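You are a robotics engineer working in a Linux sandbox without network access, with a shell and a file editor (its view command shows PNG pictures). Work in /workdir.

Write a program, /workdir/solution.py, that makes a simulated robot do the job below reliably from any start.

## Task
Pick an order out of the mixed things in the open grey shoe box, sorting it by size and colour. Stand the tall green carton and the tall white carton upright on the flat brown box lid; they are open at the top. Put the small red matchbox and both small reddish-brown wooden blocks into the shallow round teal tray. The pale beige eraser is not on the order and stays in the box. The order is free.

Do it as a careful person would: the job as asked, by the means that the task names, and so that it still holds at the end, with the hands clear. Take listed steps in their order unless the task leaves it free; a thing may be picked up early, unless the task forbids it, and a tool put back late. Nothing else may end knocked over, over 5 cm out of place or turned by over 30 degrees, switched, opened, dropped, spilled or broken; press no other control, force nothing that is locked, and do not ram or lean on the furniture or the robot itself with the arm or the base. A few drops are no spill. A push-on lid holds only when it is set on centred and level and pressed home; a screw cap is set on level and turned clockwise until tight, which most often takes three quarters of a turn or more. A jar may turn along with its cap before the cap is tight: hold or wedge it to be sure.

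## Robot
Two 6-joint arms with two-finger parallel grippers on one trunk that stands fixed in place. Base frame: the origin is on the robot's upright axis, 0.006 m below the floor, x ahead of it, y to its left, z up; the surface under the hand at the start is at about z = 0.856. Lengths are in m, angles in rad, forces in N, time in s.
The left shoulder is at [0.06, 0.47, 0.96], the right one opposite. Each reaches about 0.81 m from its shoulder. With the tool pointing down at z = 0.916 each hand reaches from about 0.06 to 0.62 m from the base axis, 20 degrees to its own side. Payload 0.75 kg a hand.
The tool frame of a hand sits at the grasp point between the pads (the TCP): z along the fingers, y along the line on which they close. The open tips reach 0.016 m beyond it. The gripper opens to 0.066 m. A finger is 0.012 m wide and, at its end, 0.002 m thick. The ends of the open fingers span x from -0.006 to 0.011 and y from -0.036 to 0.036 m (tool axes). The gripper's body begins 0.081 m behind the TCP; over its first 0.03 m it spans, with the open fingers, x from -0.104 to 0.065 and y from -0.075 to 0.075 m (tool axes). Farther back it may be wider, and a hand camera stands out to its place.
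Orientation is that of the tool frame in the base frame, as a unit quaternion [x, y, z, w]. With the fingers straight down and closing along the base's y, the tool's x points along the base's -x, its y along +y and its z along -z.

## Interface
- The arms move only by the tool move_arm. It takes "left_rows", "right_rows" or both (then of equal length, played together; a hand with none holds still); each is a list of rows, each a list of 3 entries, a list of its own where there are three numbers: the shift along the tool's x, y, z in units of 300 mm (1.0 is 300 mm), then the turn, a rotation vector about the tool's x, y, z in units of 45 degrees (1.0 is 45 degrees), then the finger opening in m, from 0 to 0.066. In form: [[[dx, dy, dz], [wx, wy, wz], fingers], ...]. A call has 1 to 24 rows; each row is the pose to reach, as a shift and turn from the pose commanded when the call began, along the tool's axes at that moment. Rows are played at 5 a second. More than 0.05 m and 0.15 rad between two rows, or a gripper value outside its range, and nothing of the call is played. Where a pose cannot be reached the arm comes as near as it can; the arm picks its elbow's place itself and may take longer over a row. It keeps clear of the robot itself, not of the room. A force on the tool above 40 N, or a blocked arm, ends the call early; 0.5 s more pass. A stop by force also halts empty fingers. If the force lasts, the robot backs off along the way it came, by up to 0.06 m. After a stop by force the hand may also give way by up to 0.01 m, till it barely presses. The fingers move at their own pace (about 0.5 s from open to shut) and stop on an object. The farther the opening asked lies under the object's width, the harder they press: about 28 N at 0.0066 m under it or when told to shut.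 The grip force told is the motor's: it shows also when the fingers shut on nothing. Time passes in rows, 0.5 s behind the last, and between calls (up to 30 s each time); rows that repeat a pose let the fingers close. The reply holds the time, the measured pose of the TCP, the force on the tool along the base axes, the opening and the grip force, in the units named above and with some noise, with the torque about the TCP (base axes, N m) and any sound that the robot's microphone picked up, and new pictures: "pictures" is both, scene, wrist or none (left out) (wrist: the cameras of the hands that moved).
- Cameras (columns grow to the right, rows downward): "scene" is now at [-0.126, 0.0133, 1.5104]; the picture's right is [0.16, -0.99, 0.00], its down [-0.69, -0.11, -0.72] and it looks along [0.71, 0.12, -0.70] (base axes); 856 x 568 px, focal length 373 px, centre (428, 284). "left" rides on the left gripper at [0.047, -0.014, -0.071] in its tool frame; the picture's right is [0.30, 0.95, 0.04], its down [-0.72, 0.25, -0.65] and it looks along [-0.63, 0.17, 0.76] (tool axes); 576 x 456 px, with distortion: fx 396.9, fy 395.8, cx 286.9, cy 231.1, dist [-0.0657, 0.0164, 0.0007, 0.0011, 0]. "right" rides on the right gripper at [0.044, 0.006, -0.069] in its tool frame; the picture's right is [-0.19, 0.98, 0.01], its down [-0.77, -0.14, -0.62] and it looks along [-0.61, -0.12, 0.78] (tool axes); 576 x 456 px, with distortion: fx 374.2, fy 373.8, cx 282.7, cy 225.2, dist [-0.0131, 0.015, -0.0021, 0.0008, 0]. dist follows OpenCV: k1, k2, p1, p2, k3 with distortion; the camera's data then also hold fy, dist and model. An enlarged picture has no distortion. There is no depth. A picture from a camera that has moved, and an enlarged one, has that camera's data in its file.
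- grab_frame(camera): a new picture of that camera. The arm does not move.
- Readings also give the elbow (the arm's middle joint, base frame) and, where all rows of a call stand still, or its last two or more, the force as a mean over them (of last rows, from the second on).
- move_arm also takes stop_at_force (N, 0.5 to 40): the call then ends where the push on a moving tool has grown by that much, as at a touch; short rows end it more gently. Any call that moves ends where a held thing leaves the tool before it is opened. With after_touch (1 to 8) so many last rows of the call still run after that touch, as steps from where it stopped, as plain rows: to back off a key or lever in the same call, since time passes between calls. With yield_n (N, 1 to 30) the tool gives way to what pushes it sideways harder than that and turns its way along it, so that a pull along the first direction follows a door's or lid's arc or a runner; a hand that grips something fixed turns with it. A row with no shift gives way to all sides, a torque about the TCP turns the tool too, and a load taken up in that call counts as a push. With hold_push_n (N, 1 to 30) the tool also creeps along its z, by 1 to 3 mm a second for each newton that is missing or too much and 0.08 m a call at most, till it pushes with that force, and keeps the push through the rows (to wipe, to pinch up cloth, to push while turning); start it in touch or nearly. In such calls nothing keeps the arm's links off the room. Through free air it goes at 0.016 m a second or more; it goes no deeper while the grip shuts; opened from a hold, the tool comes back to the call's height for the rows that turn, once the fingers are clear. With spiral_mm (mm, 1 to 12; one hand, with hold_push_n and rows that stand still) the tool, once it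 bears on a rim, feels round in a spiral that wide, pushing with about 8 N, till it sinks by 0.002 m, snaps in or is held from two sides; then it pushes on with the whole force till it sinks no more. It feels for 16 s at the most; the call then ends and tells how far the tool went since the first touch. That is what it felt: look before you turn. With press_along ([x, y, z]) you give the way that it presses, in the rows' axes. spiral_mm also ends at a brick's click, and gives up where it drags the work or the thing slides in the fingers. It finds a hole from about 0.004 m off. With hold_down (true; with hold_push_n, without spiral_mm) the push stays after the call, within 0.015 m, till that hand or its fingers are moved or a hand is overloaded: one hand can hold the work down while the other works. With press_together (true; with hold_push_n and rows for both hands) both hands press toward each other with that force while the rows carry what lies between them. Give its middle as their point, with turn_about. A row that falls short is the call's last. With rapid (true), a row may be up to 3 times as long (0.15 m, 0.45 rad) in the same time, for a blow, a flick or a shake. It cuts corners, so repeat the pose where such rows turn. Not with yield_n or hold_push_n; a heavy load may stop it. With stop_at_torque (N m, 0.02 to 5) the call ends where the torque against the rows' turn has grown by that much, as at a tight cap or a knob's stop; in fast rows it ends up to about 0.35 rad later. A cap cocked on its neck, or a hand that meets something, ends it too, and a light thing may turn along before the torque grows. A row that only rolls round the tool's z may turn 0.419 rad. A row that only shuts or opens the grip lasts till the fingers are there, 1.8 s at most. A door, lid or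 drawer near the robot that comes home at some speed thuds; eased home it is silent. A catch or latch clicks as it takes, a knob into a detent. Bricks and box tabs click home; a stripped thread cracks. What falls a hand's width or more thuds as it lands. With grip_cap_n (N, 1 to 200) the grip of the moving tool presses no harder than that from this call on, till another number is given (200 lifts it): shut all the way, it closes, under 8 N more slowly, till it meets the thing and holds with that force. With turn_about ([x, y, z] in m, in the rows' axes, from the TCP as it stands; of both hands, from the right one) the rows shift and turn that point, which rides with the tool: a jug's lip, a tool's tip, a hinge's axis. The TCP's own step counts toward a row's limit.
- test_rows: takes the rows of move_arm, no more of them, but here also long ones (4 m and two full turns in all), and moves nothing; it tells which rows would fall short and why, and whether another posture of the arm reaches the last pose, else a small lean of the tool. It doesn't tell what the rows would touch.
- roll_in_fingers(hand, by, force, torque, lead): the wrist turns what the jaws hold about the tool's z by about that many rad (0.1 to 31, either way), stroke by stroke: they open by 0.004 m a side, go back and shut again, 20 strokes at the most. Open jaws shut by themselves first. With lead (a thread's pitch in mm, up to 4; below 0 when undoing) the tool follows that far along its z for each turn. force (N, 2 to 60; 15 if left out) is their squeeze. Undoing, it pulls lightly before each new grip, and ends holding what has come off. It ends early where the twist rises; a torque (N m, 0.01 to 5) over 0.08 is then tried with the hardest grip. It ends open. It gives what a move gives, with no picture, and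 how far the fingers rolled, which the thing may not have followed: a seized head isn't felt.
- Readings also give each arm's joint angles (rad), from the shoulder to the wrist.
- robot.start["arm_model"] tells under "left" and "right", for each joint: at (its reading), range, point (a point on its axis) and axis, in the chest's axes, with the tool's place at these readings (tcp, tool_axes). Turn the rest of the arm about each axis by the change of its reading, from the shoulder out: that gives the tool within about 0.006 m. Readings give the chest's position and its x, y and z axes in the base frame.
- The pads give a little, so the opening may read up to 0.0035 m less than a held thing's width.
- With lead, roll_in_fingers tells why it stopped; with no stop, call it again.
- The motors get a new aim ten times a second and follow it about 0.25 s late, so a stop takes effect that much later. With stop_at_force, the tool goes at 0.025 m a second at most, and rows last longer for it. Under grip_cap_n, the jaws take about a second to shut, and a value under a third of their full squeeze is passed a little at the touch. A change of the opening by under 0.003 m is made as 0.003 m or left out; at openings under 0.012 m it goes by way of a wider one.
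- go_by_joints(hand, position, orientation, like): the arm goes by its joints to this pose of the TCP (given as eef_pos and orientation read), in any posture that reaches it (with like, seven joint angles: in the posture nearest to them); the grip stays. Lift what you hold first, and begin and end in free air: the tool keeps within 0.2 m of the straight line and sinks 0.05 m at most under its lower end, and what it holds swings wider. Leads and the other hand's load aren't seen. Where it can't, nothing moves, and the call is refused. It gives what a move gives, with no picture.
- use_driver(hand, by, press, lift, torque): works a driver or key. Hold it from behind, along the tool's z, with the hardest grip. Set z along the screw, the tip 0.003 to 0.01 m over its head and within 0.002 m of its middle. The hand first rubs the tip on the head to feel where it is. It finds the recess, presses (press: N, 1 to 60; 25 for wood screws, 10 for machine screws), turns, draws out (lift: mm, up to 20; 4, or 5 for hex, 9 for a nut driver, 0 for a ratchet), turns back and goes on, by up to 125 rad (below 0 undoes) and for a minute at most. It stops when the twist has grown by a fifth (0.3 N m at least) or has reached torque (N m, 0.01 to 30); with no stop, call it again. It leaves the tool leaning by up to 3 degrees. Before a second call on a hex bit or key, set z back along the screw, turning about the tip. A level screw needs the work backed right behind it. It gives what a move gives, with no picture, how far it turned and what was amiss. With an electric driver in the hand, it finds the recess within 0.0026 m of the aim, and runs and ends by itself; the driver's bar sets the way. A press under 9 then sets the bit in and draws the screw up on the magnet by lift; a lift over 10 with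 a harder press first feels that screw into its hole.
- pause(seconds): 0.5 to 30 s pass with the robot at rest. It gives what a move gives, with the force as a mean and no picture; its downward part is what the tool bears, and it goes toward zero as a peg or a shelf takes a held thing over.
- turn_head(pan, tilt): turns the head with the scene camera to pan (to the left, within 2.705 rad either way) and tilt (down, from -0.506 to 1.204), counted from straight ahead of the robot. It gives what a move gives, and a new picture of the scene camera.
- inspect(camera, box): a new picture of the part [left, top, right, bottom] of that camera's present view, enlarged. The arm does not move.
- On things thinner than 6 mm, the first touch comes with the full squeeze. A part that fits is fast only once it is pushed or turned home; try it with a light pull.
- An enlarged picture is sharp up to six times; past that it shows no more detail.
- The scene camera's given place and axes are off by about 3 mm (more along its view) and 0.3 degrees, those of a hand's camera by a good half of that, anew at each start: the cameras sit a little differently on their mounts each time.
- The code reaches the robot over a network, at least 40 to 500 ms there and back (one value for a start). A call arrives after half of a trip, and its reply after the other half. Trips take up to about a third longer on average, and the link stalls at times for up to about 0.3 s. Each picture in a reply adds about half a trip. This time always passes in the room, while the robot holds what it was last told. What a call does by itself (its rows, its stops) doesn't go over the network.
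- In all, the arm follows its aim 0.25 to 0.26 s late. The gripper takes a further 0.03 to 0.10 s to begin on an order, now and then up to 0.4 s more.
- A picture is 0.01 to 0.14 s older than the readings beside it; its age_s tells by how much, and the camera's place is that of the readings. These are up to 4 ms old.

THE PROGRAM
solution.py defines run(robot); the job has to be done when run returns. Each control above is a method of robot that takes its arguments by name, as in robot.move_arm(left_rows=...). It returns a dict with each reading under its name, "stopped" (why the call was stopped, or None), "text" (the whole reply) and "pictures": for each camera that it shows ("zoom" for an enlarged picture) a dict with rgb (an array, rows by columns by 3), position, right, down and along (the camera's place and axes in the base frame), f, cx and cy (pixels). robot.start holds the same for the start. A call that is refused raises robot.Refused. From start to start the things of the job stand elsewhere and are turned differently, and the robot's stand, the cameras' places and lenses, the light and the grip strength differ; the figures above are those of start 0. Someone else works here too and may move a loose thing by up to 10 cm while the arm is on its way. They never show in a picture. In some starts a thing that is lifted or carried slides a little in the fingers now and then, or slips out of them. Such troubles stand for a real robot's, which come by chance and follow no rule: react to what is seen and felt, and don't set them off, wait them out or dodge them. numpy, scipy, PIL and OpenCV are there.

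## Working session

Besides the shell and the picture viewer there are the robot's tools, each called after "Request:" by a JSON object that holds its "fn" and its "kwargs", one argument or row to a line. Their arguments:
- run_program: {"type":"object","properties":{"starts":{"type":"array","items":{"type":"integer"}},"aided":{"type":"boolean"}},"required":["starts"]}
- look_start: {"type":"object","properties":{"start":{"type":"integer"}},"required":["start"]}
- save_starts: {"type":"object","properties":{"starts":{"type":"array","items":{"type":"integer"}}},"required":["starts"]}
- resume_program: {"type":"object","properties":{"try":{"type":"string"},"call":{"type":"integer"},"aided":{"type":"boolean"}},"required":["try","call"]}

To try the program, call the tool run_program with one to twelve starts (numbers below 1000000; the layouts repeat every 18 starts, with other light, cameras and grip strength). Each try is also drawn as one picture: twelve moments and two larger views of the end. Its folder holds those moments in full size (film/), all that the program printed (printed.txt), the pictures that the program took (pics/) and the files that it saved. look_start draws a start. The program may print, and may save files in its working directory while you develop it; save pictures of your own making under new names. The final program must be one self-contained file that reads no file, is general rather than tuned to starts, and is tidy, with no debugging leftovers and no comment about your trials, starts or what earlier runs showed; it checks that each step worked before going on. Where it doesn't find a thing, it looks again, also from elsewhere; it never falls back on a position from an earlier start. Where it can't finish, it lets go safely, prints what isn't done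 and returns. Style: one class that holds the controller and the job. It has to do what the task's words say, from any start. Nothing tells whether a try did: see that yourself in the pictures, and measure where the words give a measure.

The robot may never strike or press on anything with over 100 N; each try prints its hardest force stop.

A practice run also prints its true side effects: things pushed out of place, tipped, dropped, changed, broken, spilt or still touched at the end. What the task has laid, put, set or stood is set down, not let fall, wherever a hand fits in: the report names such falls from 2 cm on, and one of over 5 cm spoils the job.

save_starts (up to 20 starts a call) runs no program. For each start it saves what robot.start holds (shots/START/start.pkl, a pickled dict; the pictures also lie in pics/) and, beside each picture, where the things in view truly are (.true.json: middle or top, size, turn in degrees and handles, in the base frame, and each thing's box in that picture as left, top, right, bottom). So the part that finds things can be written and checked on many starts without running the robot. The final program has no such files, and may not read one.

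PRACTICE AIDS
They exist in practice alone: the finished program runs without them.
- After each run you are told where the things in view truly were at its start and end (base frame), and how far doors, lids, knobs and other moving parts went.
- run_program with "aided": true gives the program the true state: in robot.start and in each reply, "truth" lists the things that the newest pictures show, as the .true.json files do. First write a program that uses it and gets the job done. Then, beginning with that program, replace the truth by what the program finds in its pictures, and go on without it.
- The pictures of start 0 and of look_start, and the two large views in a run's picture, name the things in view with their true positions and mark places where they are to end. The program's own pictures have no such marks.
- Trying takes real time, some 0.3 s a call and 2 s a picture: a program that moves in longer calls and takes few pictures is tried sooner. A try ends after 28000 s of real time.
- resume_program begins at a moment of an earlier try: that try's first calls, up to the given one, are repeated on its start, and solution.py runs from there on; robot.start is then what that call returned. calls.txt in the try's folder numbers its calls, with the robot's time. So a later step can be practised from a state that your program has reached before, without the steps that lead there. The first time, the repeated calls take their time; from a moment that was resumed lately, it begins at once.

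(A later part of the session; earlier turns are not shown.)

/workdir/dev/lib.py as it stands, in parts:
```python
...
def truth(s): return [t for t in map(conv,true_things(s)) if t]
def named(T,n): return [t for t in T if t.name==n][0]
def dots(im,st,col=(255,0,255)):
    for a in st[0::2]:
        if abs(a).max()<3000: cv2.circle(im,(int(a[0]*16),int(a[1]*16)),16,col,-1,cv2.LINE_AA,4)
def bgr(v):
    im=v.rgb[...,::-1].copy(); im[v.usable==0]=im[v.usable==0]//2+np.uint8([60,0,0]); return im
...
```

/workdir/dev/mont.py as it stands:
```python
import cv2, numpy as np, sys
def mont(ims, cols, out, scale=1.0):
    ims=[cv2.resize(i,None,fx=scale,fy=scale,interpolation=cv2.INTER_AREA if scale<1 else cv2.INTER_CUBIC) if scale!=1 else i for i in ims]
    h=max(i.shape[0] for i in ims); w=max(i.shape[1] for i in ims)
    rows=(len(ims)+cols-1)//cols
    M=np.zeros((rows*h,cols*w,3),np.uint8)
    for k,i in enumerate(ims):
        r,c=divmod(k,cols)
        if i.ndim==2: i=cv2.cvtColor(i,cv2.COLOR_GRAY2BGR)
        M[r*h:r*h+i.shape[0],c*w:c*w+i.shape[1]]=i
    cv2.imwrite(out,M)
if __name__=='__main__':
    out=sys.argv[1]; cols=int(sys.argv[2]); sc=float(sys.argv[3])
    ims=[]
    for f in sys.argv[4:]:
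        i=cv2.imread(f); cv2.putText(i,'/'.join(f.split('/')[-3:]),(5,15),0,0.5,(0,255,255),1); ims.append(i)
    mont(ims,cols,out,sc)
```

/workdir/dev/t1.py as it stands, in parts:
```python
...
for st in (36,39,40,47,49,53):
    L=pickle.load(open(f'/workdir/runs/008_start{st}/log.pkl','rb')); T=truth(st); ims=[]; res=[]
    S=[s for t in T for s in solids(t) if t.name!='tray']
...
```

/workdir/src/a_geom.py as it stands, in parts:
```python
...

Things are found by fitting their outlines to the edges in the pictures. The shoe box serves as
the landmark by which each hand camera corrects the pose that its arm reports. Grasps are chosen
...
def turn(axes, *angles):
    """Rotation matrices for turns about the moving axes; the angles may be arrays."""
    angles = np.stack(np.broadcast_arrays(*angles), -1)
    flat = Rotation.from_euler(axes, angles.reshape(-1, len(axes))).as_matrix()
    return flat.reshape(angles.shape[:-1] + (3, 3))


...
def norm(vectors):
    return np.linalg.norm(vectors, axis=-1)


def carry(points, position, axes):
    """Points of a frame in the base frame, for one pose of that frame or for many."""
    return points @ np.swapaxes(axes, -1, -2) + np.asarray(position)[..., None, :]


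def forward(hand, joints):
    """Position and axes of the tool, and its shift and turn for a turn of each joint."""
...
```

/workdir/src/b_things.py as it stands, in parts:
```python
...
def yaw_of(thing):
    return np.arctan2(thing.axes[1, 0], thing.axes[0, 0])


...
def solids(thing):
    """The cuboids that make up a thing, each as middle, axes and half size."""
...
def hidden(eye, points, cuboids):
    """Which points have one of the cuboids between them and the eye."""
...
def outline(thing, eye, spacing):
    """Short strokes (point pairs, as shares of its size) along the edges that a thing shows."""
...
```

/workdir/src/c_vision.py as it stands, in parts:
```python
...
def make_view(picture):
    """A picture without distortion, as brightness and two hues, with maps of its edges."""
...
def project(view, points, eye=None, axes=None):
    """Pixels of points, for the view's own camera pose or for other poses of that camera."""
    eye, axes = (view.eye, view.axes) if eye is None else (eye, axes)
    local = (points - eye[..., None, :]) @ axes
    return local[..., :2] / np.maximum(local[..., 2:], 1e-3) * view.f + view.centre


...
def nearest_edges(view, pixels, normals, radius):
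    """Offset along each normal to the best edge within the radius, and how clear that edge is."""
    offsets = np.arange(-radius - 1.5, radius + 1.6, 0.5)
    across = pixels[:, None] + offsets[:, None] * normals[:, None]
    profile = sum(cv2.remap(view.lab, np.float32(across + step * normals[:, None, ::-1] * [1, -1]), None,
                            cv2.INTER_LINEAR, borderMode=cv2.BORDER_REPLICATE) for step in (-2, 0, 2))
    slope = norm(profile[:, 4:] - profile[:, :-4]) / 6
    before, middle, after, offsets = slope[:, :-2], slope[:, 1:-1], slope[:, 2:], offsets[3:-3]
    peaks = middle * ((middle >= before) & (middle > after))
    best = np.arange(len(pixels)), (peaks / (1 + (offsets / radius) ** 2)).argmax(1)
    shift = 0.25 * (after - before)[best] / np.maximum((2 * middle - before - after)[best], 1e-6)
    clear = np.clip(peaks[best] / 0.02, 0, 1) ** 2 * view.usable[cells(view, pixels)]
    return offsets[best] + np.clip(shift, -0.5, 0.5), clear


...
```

```bash
cd /workdir && sed -i 's/return offsets\[best\] + /return offsets[best[1]] + /' src/c_vision.py && time python3 dev/t1.py
```

```text
36 scene [-2.4  1.3  0.4  6.8 -0.  -0.9] 0.9
left [-0.  -1.6  7.5] [-2.5  2.   2.1] 0.69 0.82 [0.7 0.7 0.7 2.2 2.5 1.3] 0.3
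left [-1.9 -4.3  3.9] [-2.2  1.1  2.6] 0.62 0.78 [0.7 1.4 1.  3.8 2.7 2.7] 0.2
left [-1.4 -2.4  3.6] [-1.4  1.4  2.8] 0.68 0.82 [0.7 1.3 0.9 3.5 2.5 2.2] 0.3
left [-3.  -3.9  6. ] [-2.6 -0.9  2.2] 0.62 0.76 [1.3 0.5 0.6 1.7 5.  1. ] 0.2
left [-4.9 -5.3  6.5] [-2.8  0.6  2. ] 0.68 0.67 [0.6 0.5 0.5 1.5 2.6 0.9] 0.2
left [-1.4 -1.9  4. ] [-1.1  1.4  3. ] 0.59 0.81 [0.6 1.3 0.8 4.3 2.3 2.8] 0.3
left [-3.7 -0.7  7.4] [-2.6  0.2  2.5] 0.71 0.77 [1.2 0.4 0.7 2.2 5.1 1.3] 0.2
left [-1.  -2.4  6.7] [-1.6  0.5  2.8] 0.76 0.87 [1.2 0.6 0.8 2.2 4.3 1.2] 0.3
left [-1.8 -2.7  5.8] [-2.8  1.5  2. ] 0.68 0.82 [0.8 0.9 0.7 2.8 2.8 1.3] 0.3
left [-1.4  0.5 -1.1] [-2.8  0.9  1.9] 0.6 0.59 [0.9 2.  1.3 7.1 4.6 3.8] 0.2
right [-4.5 -0.7 -6.4] [-0.5 -2.4  1.2] 0.56 0.71 [0.8 0.6 0.8 3.2 4.2 1.8] 0.2
right [ 3.   5.4 -5.1] [-2.2 -2.   1.1] 0.57 0.73 [0.6 1.6 0.6 5.8 2.9 2.1] 0.2
right [ 5.3  5.6 -3. ] [-2.7 -1.2  1.1] 0.6 0.7 [1.5 1.8 0.6 7.1 6.4 2.7] 0.2
right [ 4.9  3.8 -5.1] [-2.3 -1.4  0.6] 0.65 0.73 [1.6 1.6 0.7 5.4 5.3 2. ] 0.2
right [-0.9  3.  -0.9] [-2.  -2.2  1.8] 0.58 0.72 [1.1 0.7 1.4 4.4 5.7 2.6] 0.2
right [ 6.2  4.8 -5.6] [-2.1 -1.2  1.1] 0.64 0.71 [1.  1.  0.8 4.  4.4 2.1] 0.2
right [ 0.1  4.8 -6.6] [-2.2 -1.8  1.3] 0.6 0.74 [0.6 0.3 0.6 1.1 2.7 1.2] 0.3
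right [-1.1  8.7 -3.9] [-3.2 -2.5  1.5] 0.61 0.69 [0.6 1.7 1.  7.5 4.1 1.7] 0.2
right [ 0.8  3.5 -4.7] [-1.7 -2.4  1.6] 0.52 0.75 [0.5 1.6 0.7 6.2 2.6 2.3] 0.3
right [ 2.5  4.9 -2.5] [-2.2 -2.5  1.2] 0.6 0.76 [0.5 1.4 0.7 4.9 2.8 2.1] 0.3
right [-3.4  6.9 -2.4] [-2.7 -2.5  1.6] 0.62 0.73 [0.9 0.8 1.8 4.1 5.5 2.3] 0.2
right [ 2.  -0.3 -5.4] [-1.5 -1.8  1.4] 0.65 0.7 [1.6 1.  0.9 4.  5.5 2.1] 0.2
right [ 1.9 -0.3 -4.5] [-1.3 -1.1  1.9] 0.52 0.72 [0.3 0.6 0.5 3.  2.2 2.4] 0.2
right [ 3.6  6.3 -4.9] [-2.5 -2.1  1.2] 0.65 0.78 [0.4 1.8 0.5 7.1 2.  1.4] 0.2
39 scene [-4.6 -3.2  2.6 -4.6  0.2 -1.1] 0.9
40 scene [-1.7 -0.2 -2.   3.  -1.   0.4] 0.92
47 scene [-1.1  5.5  1.7 -3.2  0.4 -0.9] 0.84
49 scene [ 2.   3.4  0.4  0.4  0.9 -1.5] 0.81
53 scene [ 2.4 -2.6 -0.5  0.7  0.8 -1.4] 0.88
real	0m36.975s
user	0m36.997s
sys	0m0.660s
```

View /workdir/view/t36.png

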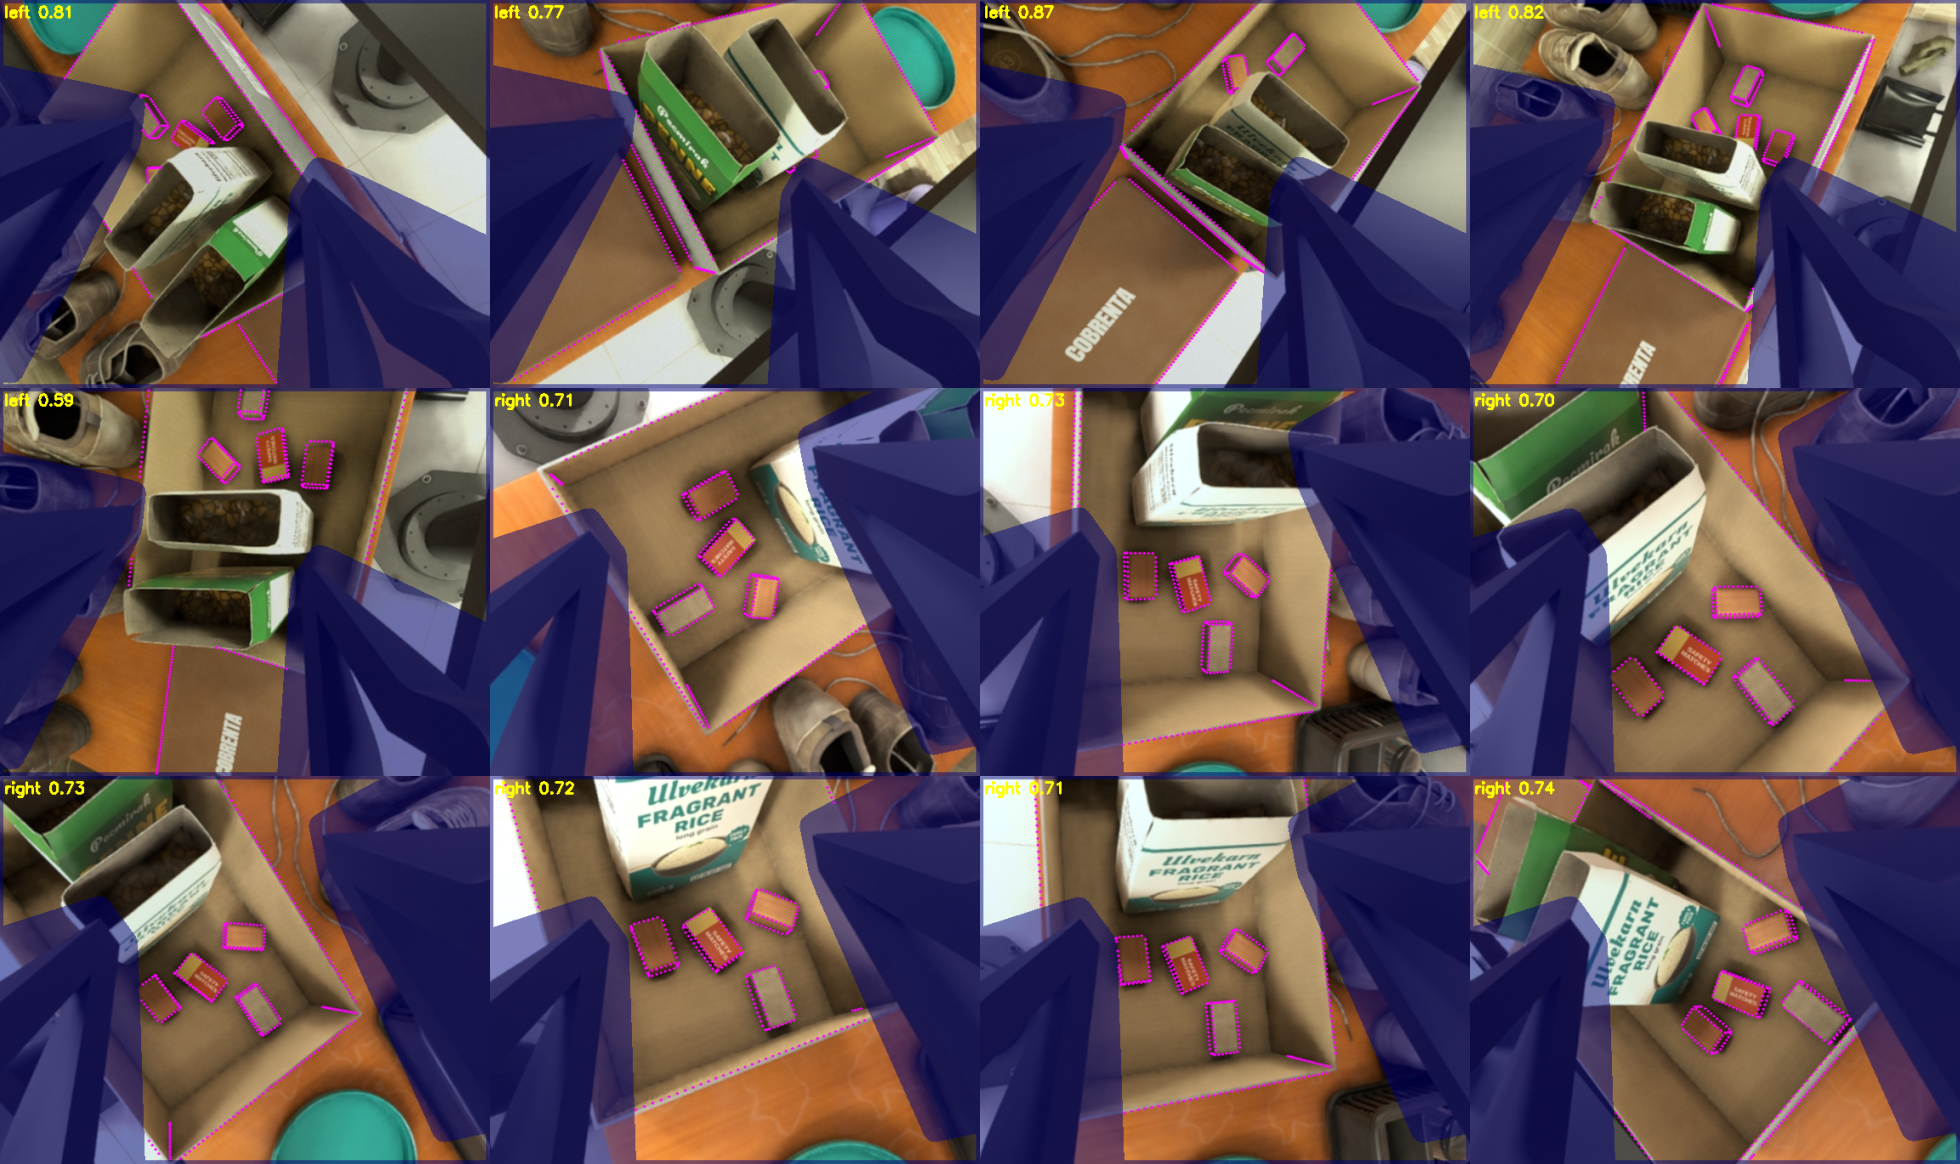

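```bash
cd /workdir && cat > dev/t2.py <<'EOF'
from lib import *
D=pickle.load(open('/workdir/dev/poses.pkl','rb'))
def design(r,kind):
    p,R,J=forward(r['h'],r['q']); cols=[];sig=[]
    if 'j' in kind: cols.append(J); sig+=[.03]*6
    if 'c' in kind:
        e=np.array(r['pic']['position'])-r['p']
        M=np.zeros((6,6)); M[:3,:3]=R; M[3:,3:]=R; M[:3,3:]=np.cross(R.T,-e).T
        cols.append(M); sig+=[.0015]*3+[.003]*3
    if 'b' in kind: cols.append(np.eye(6)); sig+=[.005]*3+[.04]*3
    if 't' in kind:
        M=np.zeros((6,6)); M[:3,:3]=R; M[3:,3:]=R; cols.append(M); sig+=[.005]*3+[.04]*3
    if 'l' in kind: cols.append(J*np.sign(r['dq'])); sig+=[.01]*6
    return np.concatenate(cols,1)*sig,np.array(sig)
for st,res in D.items():
  for h in SIDE:
    rs=[r for r in res if r['h']==h]
    print(st,h,'fk err',np.round(max(norm(forward(h,r['q'])[0]-r['p']) for r in rs)*1000,2),'mean d',np.mean([r['d'] for r in rs],0)*1000)
    for kind in ('jc','bc','tc','btc','jcl','jbtc'):
        W=[np.linalg.inv(np.linalg.cholesky(r['C']+np.diag([.0003]*3+[.001]*3)**2)) for r in rs]
        w=np.ones(len(rs))
        for it in range(5):
            A=np.concatenate([k*Wi@design(r,kind)[0] for r,Wi,k in zip(rs,W,w)]); b=np.concatenate([k*Wi@r['d'] for r,Wi,k in zip(rs,W,w)])
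            x=np.linalg.solve(A.T@A+np.eye(A.shape[1]),A.T@b)
            E=np.array([r['d']-design(r,kind)[0]@x for r in rs]); chi=np.array([norm(Wi@e)**2/6 for Wi,e in zip(W,E)]); w=1/np.sqrt(1+chi/4)
        print('   ',kind.ljust(5),'chi med %.1f'%np.median(chi),'rms',np.median(abs(E),0)*1480,(x*design(rs[0],kind)[1]*1000) if kind in('jc','bc','jbtc') else '')
EOF
python3 dev/t2.py
```

```text
36 left fk err 0.75 mean d [ -2.1  -2.5   5.  -39.1  15.   41.4]
    jc    chi med 1.5 rms [1.1 0.8 1.2 2.1 2.1 1.8] [  1.1  -5.1   6.6   9.3 -22.9  52.1   1.7   0.5  -2.5   1.8   5.   -0.7]
    bc    chi med 9.2 rms [1.2 2.2 2.5 6.5 8.2 9. ] [  3.4   0.5  -3.7  -2.2   5.8 -15.3   2.3  -1.    0.2 -33.3   9.6  32.1]
    tc    chi med 18.3 rms [ 3.5  2.1  1.7  4.3 11.6  8.4] 
    btc   chi med 4.1 rms [2.  1.1 2.2 2.1 5.1 5.6] 
    jcl   chi med 1.5 rms [1.5 0.9 1.6 2.7 3.1 1.4] 
    jbtc  chi med 1.3 rms [1.7 0.5 1.2 1.5 2.5 1.2] [ -5.6   8.8   0.7   6.4 -26.4  17.2   0.2   0.1  -0.2  -0.    0.   -0.2  -5.4   0.1   4.2  -5.6  -0.3  -2.9   1.9   0.8  -1.7  -0.    5.6 -30.6]
36 right fk err 0.97 mean d [  1.5   4.   -4.3 -36.5 -33.6  23.2]
    jc    chi med 2.6 rms [ 2.2  2.4  1.2 10.2  4.8  3.5] [  6.2   6.8  -6.9 -27.7   6.6 -28.8   0.4  -0.7   3.7  -1.3  -1.7  -0.1]
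    bc    chi med 6.8 rms [ 3.7  3.3  1.4 10.   7.3  6. ] [ -1.1  -1.3   5.2  -9.   -0.   -1.6  -0.7   0.5   0.1 -34.6 -31.9  27.5]
    tc    chi med 15.7 rms [ 3.3  2.7  1.7 17.6  5.  11.9] 
    btc   chi med 6.0 rms [ 3.9  3.3  1.5 12.4  8.5  5.2] 
    jcl   chi med 2.4 rms [1.6 2.6 1.1 9.3 4.9 3. ] 
    jbtc  chi med 1.6 rms [1.5 2.3 0.8 5.7 4.4 3.8] [ -4.9  10.7  -1.5 -25.9   6.2 -12.    0.   -0.1   0.3   0.    0.   -0.1  -4.1   4.8   4.5   1.6  -5.4   5.1   0.2  -1.2   3.    0.9   0.1 -21.3]
39 left fk err 1.25 mean d [ -4.9  -8.7   3.1  -1.9 -49.4   6.3]
    jc    chi med 4.3 rms [1.8 3.1 2.4 7.4 9.2 5.8] [ 37.9  11.6 -18.6 -64.  -21.8  30.7  -0.3  -0.8  -1.3   9.5   4.1  -0.2]
    bc    chi med 42.8 rms [ 3.1  3.2  5.6 18.6 11.  17.9] [  0.8  -0.2  -0.5   4.1   5.4  -7.8  -5.5  -7.3   1.2   3.9 -60.7  -0.7]
    tc    chi med 69.1 rms [ 5.9  2.5  7.3 30.6  9.5 18.4] 
    btc   chi med 31.0 rms [ 3.2  2.8  5.8  7.4 15.5 11.5] 
    jcl   chi med 3.6 rms [1.6 3.2 2.6 8.5 7.  6.1] 
    jbtc  chi med 4.5 rms [1.3 2.2 2.3 7.5 4.1 6. ] [ 21.5  17.  -31.5 -64.8 -20.2   8.1  -0.1  -0.   -0.1   0.1  -0.   -0.1  -9.4  -3.6  -1.2   5.4   4.2  -7.   -1.5  -0.4  -0.9   7.5   8.7 -14.5]
39 right fk err 0.82 mean d [-0.4 -1.8  3.5  5.  29.1 11.7]
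    jc    chi med 1.8 rms [ 2.7  1.9  0.9 10.2  9.6  3. ] [-15.7  11.8 -17.7  24.6  33.3  -9.2   0.1  -0.9  -2.1   3.1   2.8   0.1]
    bc    chi med 5.0 rms [ 2.4  0.9  1.5  8.  11.9  5.4] [ 0.3 -2.2  2.4 -4.1 -2.7  4.1  0.9 -2.5  5.8  5.8 27.9 19.2]
    tc    chi med 13.1 rms [ 1.7  1.7  1.3 19.7 10.   9.5] 
    btc   chi med 3.6 rms [ 3.   1.   1.7  6.7 14.   4.4] 
    jcl   chi med 1.7 rms [ 2.3  2.1  0.7 10.3 10.5  3.2] 
    jbtc  chi med 0.9 rms [2.3 1.6 0.7 6.3 9.9 2.6] [-9.1  9.8 -9.2 22.4 33.  -3.1  0.  -0.2 -0.2  0.1 -0.   0.   4.6 -0.8  2.5  5.3  2.3 -2.5  0.5 -2.  -1.9 -2.   1.5 -5.6]
40 left fk err 0.89 mean d [ -2.6  -2.2   2.2  -7.3 -48.4  -9.3]
    jc    chi med 4.8 rms [2.9 1.9 2.5 2.4 6.8 2.8] [ 11.9 -17.   18.9 -21.  -32.4 -15.2   0.8   0.6   1.5   5.9   1.3   0. ]
    bc    chi med 10.7 rms [ 2.9  1.5  2.7  6.8 10.5  8.7] [  0.7  -2.5  -4.1   7.1   4.   -1.1  -3.9  -3.9  -0.8  -4.8 -44.4 -14.7]
    tc    chi med 11.9 rms [ 2.2  4.1  3.2  8.9 15.6 10.4] 
    btc   chi med 14.1 rms [ 1.9  2.3  3.5  4.5 14.2  4.5] 
    jcl   chi med 5.3 rms [3.2 1.2 2.3 4.1 6.1 2.1] 
    jbtc  chi med 4.8 rms [ 3.6  1.7  2.4  3.6 12.2  3.8] [  3.2 -28.1  -0.3 -17.2 -28.9  -8.8  -0.1  -0.    0.2   0.1   0.    0.1  -6.3  -2.7 -12.8  20.    8.    3.3  -0.7  -0.4   2.3   2.    3.   15.6]
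40 right fk err 1.01 mean d [ -2.9   5.6   9.4  94.2   3.5 -67.3]
    jc    chi med 7.7 rms [ 2.2  1.8  2.7  4.4 13.2  2.3] [ -4.4 -28.   26.3  57.8 -69.   41.6   0.4  -2.8   0.9 -11.2  -1.4   1. ]
    bc    chi med 44.1 rms [ 2.7  3.6  3.5  9.4 14.1 24. ] [  2.5   1.4  -3.3  -3.4   3.6  -1.   -0.9   4.    5.3  93.2  15.  -69. ]
    tc    chi med 199.7 rms [ 6.2  3.7  2.3 19.8 33.6 29.8] 
    btc   chi med 37.0 rms [ 2.1  2.7  4.8  8.2 13.4 23. ] 
    jcl   chi med 6.6 rms [ 2.1  1.9  3.   5.  13.1  2.8] 
    jbtc  chi med 2.1 rms [ 2.1  1.4  1.1  4.6 10.   2.7] [-18.8   1.4  -4.9  54.4 -66.6   9.   -0.1  -0.2   0.3  -0.    0.    0.1 -12.8  -1.5   3.8   3.3   6.7  -4.6  -1.2  -2.1   3.1  -5.6   1.7  16. ]
47 left fk err 0.8 mean d [  0.6   5.6   3.4   3.3 -14.4 -71.8]
    jc    chi med 1.6 rms [2.5 0.5 0.5 1.8 7.3 1.7] [-19.9   2.4 -14.3  39.4  40.3 -93.6  -0.6   0.1  -1.5  -1.    1.3   0.9]
    bc    chi med 17.8 rms [ 3.   2.8  2.  17.2  9.1 11.1] [ -1.5  -0.9   2.4  16.   -4.2  12.4  -1.1   7.2   6.7  -0.4   4.4 -72.7]
    tc    chi med 52.8 rms [ 3.   1.9  2.4 22.1 18.9 14.4] 
    btc   chi med 8.5 rms [2.9 0.8 2.  7.5 8.3 4.6] 
    jcl   chi med 1.7 rms [2.2 0.6 0.5 2.3 7.3 2.2] 
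    jbtc  chi med 1.1 rms [2.2 0.5 0.4 0.9 8.5 1.8] [ -4.7   5.6 -13.2  36.2  37.  -29.8  -0.   -0.   -0.    0.   -0.    0.3   6.1   5.7   2.6  -3.6   0.1   1.1  -0.2  -0.3  -0.1   3.   -2.   53. ]
47 right fk err 0.93 mean d [ -1.6  -1.6  -0.2 -36.6   9.7  36.4]
    jc    chi med 6.2 rms [ 3.3  4.3  1.2 18.9 10.7  3.3] [ -6.1  14.8 -19.2  -3.1  43.3 -31.8  -0.6  -0.9  -1.9   2.1   1.3  -0.2]
    bc    chi med 11.6 rms [ 3.8  3.   1.5 12.  16.  11.5] [ -2.5  -0.7   4.   -4.3  -0.4  -0.3  -1.6  -2.8   4.8 -36.6  17.2  40.2]
    tc    chi med 22.2 rms [ 2.4  2.8  1.5 15.8 21.6 10.9] 
    btc   chi med 10.7 rms [ 3.8  2.8  1.8 14.  15.7 13.2] 
    jcl   chi med 6.0 rms [ 2.8  4.2  1.3 17.2 10.1  3.6] 
    jbtc  chi med 4.6 rms [ 2.9  2.7  0.6  6.2 10.6  3.4] [-14.3   5.8 -17.7   8.9  38.   -3.7  -0.2  -0.1  -0.1   0.   -0.   -0.   -1.8   2.5  -2.1 -29.1  -5.9  28.1  -2.3  -0.6  -0.7  -3.7   8.   -6.6]
49 left fk err 0.81 mean d [  0.1   4.3  -0.6 -28.2  57.7  18.8]
    jc    chi med 1.7 rms [1.2 1.  0.9 3.9 5.4 2.1] [-22.2   9.2 -13.4  44.2  30.1  23.4  -0.7   1.7  -0.6  -4.    3.6  -0.5]
    bc    chi med 11.2 rms [ 2.7  2.3  3.  13.3  9.7  9. ] [ -0.9   3.1   1.4 -10.5   4.8  -4.    1.5   4.9   2.6 -23.   44.6  20.5]
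    tc    chi med 47.7 rms [ 3.7  2.3  3.  13.6 28.2 19.4] 
    btc   chi med 10.4 rms [ 1.6  1.5  2.9  9.4 12.3  9.1] 
    jcl   chi med 0.9 rms [1.5 0.8 0.8 3.5 4.9 2.1] 
    jbtc  chi med 1.5 rms [1.4 0.5 0.7 4.  3.4 2.3] [-13.7   6.  -10.4  44.   30.6   9.9  -0.1   0.1  -0.1  -0.1  -0.   -0.1   3.9   2.   -0.8   2.1   0.9   5.1  -0.8   1.3  -1.3  -2.3   5.4 -17.6]
49 right fk err 0.79 mean d [ -2.3  -3.2   6.9  52.3  28.7 -43.6]
    jc    chi med 8.6 rms [ 2.9  3.3  2.9 15.9 10.2  4.9] [-14.1 -14.3  14.4  43.2 -12.3  34.3  -0.3  -0.5  -2.9  -2.8   4.9   0.5]
    bc    chi med 16.3 rms [ 2.7  5.7  2.7 13.4 21.4  8.3] [  1.4   0.4  -4.6  -0.1   5.3  -1.5   0.8  -2.6   2.8  53.   41.8 -44.7]
    tc    chi med 34.4 rms [ 1.7  3.8  2.4 16.4 15.3  8.9] 
    btc   chi med 15.3 rms [ 2.2  3.8  2.2 14.4 16.7  7.8] 
    jcl   chi med 5.6 rms [ 2.7  2.9  1.4 14.9  9.8  4.2] 
    jbtc  chi med 4.1 rms [ 2.   2.9  2.1 13.9  7.9  4. ] [-37.4   4.4  -4.   49.8  -4.4  12.   -0.   -0.1  -0.5   0.1  -0.1   0.1 -11.1   7.1   0.5  -0.6 -15.4  15.9  -0.1  -0.6  -5.1   0.3   8.5  21.4]
53 left fk err 0.88 mean d [  1.4  -2.4  -4.3  52.3 -71.4 -67.7]
    jc    chi med 5.2 rms [ 2.1  1.2  1.1  4.4 12.   3.8] [ 13.5  24.5 -31.8 -43.4  34.  -76.9   0.2  -1.8  -0.4   3.1  -0.6   1.1]
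    bc    chi med 8.8 rms [ 1.7  2.2  2.3  9.5 15.   5.7] [  0.6  -1.8   3.1  10.7  -9.6  10.4  -1.4   0.2  -3.5  47.8 -63.4 -71.2]
    tc    chi med 25.8 rms [ 2.1  0.6  2.1 10.4 13.6 16.4] 
    btc   chi med 4.9 rms [ 2.9  1.4  1.5  5.  13.   2.9] 
    jcl   chi med 4.5 rms [ 2.3  1.7  1.5  5.3 12.3  3.2] 
    jbtc  chi med 3.3 rms [ 2.6  1.2  1.   4.8 14.   3.9] [ -1.4  11.4  -9.9 -21.4  19.4 -19.4   0.    0.1   0.2   0.1   0.    0.2  -1.5  -3.    2.8  21.  -23.6 -42.1   0.3   1.1   2.4  17.   -7.   34.6]
53 right fk err 0.7 mean d [  0.9  -2.2  -5.4 -50.4  -3.   16.7]
    jc    chi med 1.8 rms [ 1.5  2.1  1.6 10.2  4.2  4.8] [ 10.6  14.1 -13.1 -46.6  28.7   6.6  -0.9   1.5   0.5   1.6   5.8  -0.3]
    bc    chi med 10.7 rms [3.  2.2 1.6 7.8 9.1 3.7] [ -1.5  -1.4   2.4  -3.1  -2.2  10.    2.9  -2.4  -2.6 -52.9  -3.7  25.4]
    tc    chi med 28.9 rms [ 4.   2.5  1.7 16.2 22.6 12.5] 
    btc   chi med 9.4 rms [3.8 2.4 1.6 8.8 9.9 5.3] 
    jcl   chi med 2.0 rms [ 1.3  2.2  1.5 10.1  4.6  5. ] 
    jbtc  chi med 0.9 rms [0.9 1.8 1.8 9.7 3.3 4.3] [ 17.3  -0.8   1.7 -42.6  22.1   5.1   0.    0.1  -0.   -0.    0.    0.    5.2   0.1  -0.8  -9.1   1.1   3.8   0.2   1.4  -0.1  -2.2   5.6   9. ]
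```

```bash
cd /workdir && python3 - <<'EOF'
import re
s=open('dev/t2.py').read()
s=s.replace("    return np.concatenate(cols,1)","""    com=-.12*R[:,2]-.01*R[:,0]; tq=J.T@np.r_[0,0,-1,np.cross(com,[0,0,-1])]
    if 'g' in kind: cols.append((J*np.tanh(tq/.01))[:,3:]); sig+=[.01]*3
    if 'f' in kind: cols.append((J*tq)[:,1:]); sig+=[.1]*5
    if 'o' in kind: cols.append(np.eye(6)[:,:3]); sig+=[.005]*3
    return np.concatenate(cols,1)""")
s=s.replace("('jc','bc','tc','btc','jcl','jbtc')","('jc','jcg','jcf','jco','jcgfo')").replace("('jc','bc','jbtc')","('jcgfo',)")
open('dev/t2.py','w').write(s)
EOF
python3 dev/t2.py | cut -c1-230
```

```text
36 left fk err 0.75 mean d [ -2.1  -2.5   5.  -39.1  15.   41.4]
    jc    chi med 1.5 rms [1.1 0.8 1.2 2.1 2.1 1.8] 
    jcg   chi med 1.3 rms [1.2 0.8 1.2 2.  2.1 2. ] 
    jcf   chi med 1.3 rms [1.2 0.9 2.  2.2 3.7 1.5] 
    jco   chi med 0.9 rms [1.3 0.8 1.  1.7 3.2 1.6] 
    jcgfo chi med 0.9 rms [1.6 0.9 1.3 2.9 2.1 1.5] [ -1.9  15.1 -10.4   7.4 -27.6  46.4   0.6   0.7  -0.5  -1.3   5.9  -0.7  -1.4  -3.1   8.1  -8.7  21.    0.7  13.    9.   -6.2   2.3   5.5]
36 right fk err 0.97 mean d [  1.5   4.   -4.3 -36.5 -33.6  23.2]
    jc    chi med 2.6 rms [ 2.2  2.4  1.2 10.2  4.8  3.5] 
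    jcg   chi med 2.3 rms [ 2.2  2.2  1.1 10.1  5.   3.6] 
    jcf   chi med 2.2 rms [1.9 2.1 0.9 8.9 5.5 3.3] 
    jco   chi med 1.4 rms [1.5 2.3 0.9 5.7 3.6 3.7] 
    jcgfo chi med 1.6 rms [1.1 2.  0.8 3.6 3.2 3.7] [ -3.3 -29.9  -9.8 -27.5   8.2 -36.2   0.8  -0.8   2.    2.6   1.1  -0.1   0.8   1.6   0.8  62.7  41.4 -30.5 -69.5   1.3  -1.6   6.7  -0.4]
39 left fk err 1.25 mean d [ -4.9  -8.7   3.1  -1.9 -49.4   6.3]
    jc    chi med 4.3 rms [1.8 3.1 2.4 7.4 9.2 5.8] 
    jcg   chi med 4.2 rms [1.5 3.3 2.3 7.5 5.8 5.4] 
    jcf   chi med 3.5 rms [1.6 2.8 2.6 7.9 7.1 5.5] 
    jco   chi med 4.6 rms [2.  2.5 2.7 7.9 6.3 6.9] 
    jcgfo chi med 4.2 rms [1.6 2.9 2.8 6.8 4.4 6.2] [ 28.1  -3.8  -3.6 -64.5 -29.9  22.8  -1.4  -0.9  -0.8   5.2   7.3  -0.    0.7   9.1   1.   26.9 -42.4  48.4  10.    2.6  -5.6  -3.4  -0.3]
39 right fk err 0.82 mean d [-0.4 -1.8  3.5  5.  29.1 11.7]
    jc    chi med 1.8 rms [ 2.7  1.9  0.9 10.2  9.6  3. ] 
    jcg   chi med 1.6 rms [ 2.6  1.8  1.  10.2  8.7  2.4] 
    jcf   chi med 1.3 rms [2.4 1.9 0.6 9.5 8.4 2. ] 
    jco   chi med 1.2 rms [2.3 1.6 0.8 8.1 9.7 2.8] 
    jcgfo chi med 1.2 rms [2.2 1.7 0.8 7.3 8.4 2.6] [-9.6  1.  -1.3 25.6 31.1 -7.9 -0.6 -1.9 -1.3 -1.   3.1  0.3  1.3 -0.6  8.8  9.3 -5.8 21.7  1.8  8.6  5.   0.4  3.5]
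40 left fk err 0.89 mean d [ -2.6  -2.2   2.2  -7.3 -48.4  -9.3]
    jc    chi med 4.8 rms [2.9 1.9 2.5 2.4 6.8 2.8] 
    jcg   chi med 3.7 rms [2.6 1.8 2.1 4.3 8.4 2.5] 
    jcf   chi med 2.9 rms [3.  1.5 2.3 3.7 8.1 2.3] 
    jco   chi med 4.8 rms [ 3.4  1.6  2.8  2.9 11.   3.5] 
    jcgfo chi med 3.5 rms [ 2.8  1.5  2.1  4.9 13.2  2.8] [ -0.3  14.5  -9.2 -16.6 -18.8 -24.9   0.2  -0.2   2.4   3.1   1.2   0.3   0.6  -2.6  -2.  -48.8  13.8 125.3 -31.4  -3.3  -8.2  -0.3  -3.4]
40 right fk err 1.01 mean d [ -2.9   5.6   9.4  94.2   3.5 -67.3]
    jc    chi med 7.7 rms [ 2.2  1.8  2.7  4.4 13.2  2.3] 
    jcg   chi med 5.9 rms [ 2.3  1.8  2.5  6.8 10.3  2.6] 
    jcf   chi med 5.1 rms [2.3 2.2 0.9 8.4 9.7 2.2] 
    jco   chi med 2.8 rms [2.4 2.  1.  7.8 9.3 3.5] 
    jcgfo chi med 3.2 rms [2.1 1.7 0.7 7.8 8.7 3.4] [-19.7  10.7  23.9  59.1 -63.1  29.7  -1.4  -1.9   2.1  -4.8   1.1   0.6  -0.3  -6.7  -0.3 -27.7 -81.6  15.9  61.9   0.6 -12.9  -1.    2.4]
47 left fk err 0.8 mean d [  0.6   5.6   3.4   3.3 -14.4 -71.8]
    jc    chi med 1.6 rms [2.5 0.5 0.5 1.8 7.3 1.7] 
    jcg   chi med 1.6 rms [2.5 0.5 0.5 1.8 6.8 1.7] 
    jcf   chi med 1.4 rms [2.6 0.4 0.2 2.1 6.7 1.9] 
    jco   chi med 1.2 rms [2.2 0.6 0.3 1.5 8.1 1.5] 
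    jcgfo chi med 1.3 rms [2.3 0.6 0.4 1.1 8.1 1.4] [ -4.6  23.2  -7.8  36.   31.6 -81.6  -0.5   0.1  -0.8   3.3  -1.1   0.8   1.    3.6   1.7 -27.6 -36.4 -92.3  10.1   4.3   4.9   6.5   2.1]
47 right fk err 0.93 mean d [ -1.6  -1.6  -0.2 -36.6   9.7  36.4]
    jc    chi med 6.2 rms [ 3.3  4.3  1.2 18.9 10.7  3.3] 
    jcg   chi med 6.1 rms [ 3.3  4.2  1.3 18.   8.7  3.2] 
    jcf   chi med 5.4 rms [ 3.3  4.   0.9 14.3 13.1  3.5] 
    jco   chi med 6.2 rms [ 3.6  4.3  1.5 17.8 12.6  3. ] 
    jcgfo chi med 5.0 rms [ 3.4  3.8  1.1 13.5 13.1  3.2] [  -7.5   45.    24.1   -1.7   42.5  -34.5   -2.1   -0.6   -0.8    1.3    0.9   -0.3    3.1    1.8    7.4  -68.3 -147.3   15.7   20.6    8.4   -2.3    0.7    2.8]
49 left fk err 0.81 mean d [  0.1   4.3  -0.6 -28.2  57.7  18.8]
    jc    chi med 1.7 rms [1.2 1.  0.9 3.9 5.4 2.1] 
    jcg   chi med 1.5 rms [1.3 0.9 0.9 3.5 5.  2.3] 
    jcf   chi med 1.4 rms [1.3 1.  1.  4.5 5.1 2. ] 
    jco   chi med 1.6 rms [1.7 0.4 0.6 2.9 4.7 2.3] 
    jcgfo chi med 1.3 rms [1.4 0.2 0.8 3.  4.5 2. ] [-16.7   2.1  -6.7  42.   23.2  26.8  -0.7   1.8  -0.5  -1.4   4.3  -0.6   0.1   5.2   7.4   6.8  -2.  -56.   42.5   6.7   3.1   1.4   0.7]
49 right fk err 0.79 mean d [ -2.3  -3.2   6.9  52.3  28.7 -43.6]
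    jc    chi med 8.6 rms [ 2.9  3.3  2.9 15.9 10.2  4.9] 
    jcg   chi med 7.9 rms [ 2.7  3.5  2.9 15.6 11.7  4. ] 
    jcf   chi med 7.0 rms [ 2.9  3.3  2.2 16.1  9.2  4.7] 
    jco   chi med 6.6 rms [ 2.5  3.8  2.2 15.5  8.3  4.3] 
    jcgfo chi med 5.9 rms [ 2.3  3.7  2.2 15.4  7.4  4.1] [-25.4 -15.9  13.2  44.9  -4.6  23.6  -0.9  -0.5  -3.4   1.5   5.6   0.3  -0.4  -5.    8.3  18.1 -28.8  23.7 -18.9  11.1  -6.3   3.4  -0.9]
53 left fk err 0.88 mean d [  1.4  -2.4  -4.3  52.3 -71.4 -67.7]
    jc    chi med 5.2 rms [ 2.1  1.2  1.1  4.4 12.   3.8] 
    jcg   chi med 5.2 rms [ 2.1  1.2  1.2  3.8 12.2  3.5] 
    jcf   chi med 5.0 rms [ 2.1  1.2  1.1  4.6 12.4  3.9] 
    jco   chi med 5.0 rms [ 1.9  1.2  1.   4.7 11.8  3.7] 
    jcgfo chi med 4.8 rms [ 1.8  1.2  1.   4.6 12.3  3.6] [ 13.8  16.6 -16.2 -40.3  25.  -79.3   0.2  -1.1   0.6   5.   -0.3   1.    1.6   6.4   0.3  -1.2  -0.3  55.4 -31.2   0.4   2.   -1.6   2.5]
53 right fk err 0.7 mean d [  0.9  -2.2  -5.4 -50.4  -3.   16.7]
    jc    chi med 1.8 rms [ 1.5  2.1  1.6 10.2  4.2  4.8] 
    jcg   chi med 1.4 rms [1.5 2.2 1.6 9.9 4.1 4.7] 
    jcf   chi med 1.7 rms [ 1.   2.3  1.6 10.4  3.   4.5] 
    jco   chi med 1.2 rms [ 0.9  1.9  1.9 10.4  3.4  3.8] 
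    jcgfo chi med 1.4 rms [0.9 1.9 1.7 9.7 2.3 3.3] [ 16.6   7.9   5.1 -44.4  23.5   7.9   0.    1.4  -0.4   0.3   3.5  -0.2   0.4   2.    5.1  -9.5 -13.2  -2.1 -78.2   4.9   4.3  -0.1   0.9]
```

```bash
cd /workdir && cat > dev/t3.py <<'EOF'
from lib import *
ims=[]
for st in (36,39,40,47,49,53):
    L=pickle.load(open(f'/workdir/runs/008_start{st}/log.pkl','rb')); T=truth(st)
    S=[s for t in T for s in solids(t) if t.name!='tray']
    Z=[o['pictures']['zoom'] for n,k,o,c in L if n=='inspect']
    v=make_view(Z[1])
    box=named(T,'box'); sk=outline(box,v.eye,.01); sk=sk[np.repeat(~hidden(v.eye,carry(sk[::2]*box.size,box.position,box.axes),S),2)]
    A=np.array([.005,.005,.005,.02])
    r=fit(v,lambda z:project(v,carry(sk*box.size,box.position+z[:,:3]*A[:3],turn('Z',yaw_of(box)+z[:,3]*A[3]))),4)
    v=make_view(Z[2]); v.eye-=r.values[:3]*A[:3]
    im=bgr(v)
    for n in CARTONS:
        t=named(T,n); X=carry(outline(t,v.eye,.005)*t.size,t.position,t.axes); X=X[np.repeat(~hidden(v.eye,X[::2],S),2)]
        dots(im,project(v,X))
    ims.append(im[:,100:750])
mont(ims,3,'/workdir/view/a.png',1)
EOF
python3 dev/t3.py
```

```text
(no output)
```

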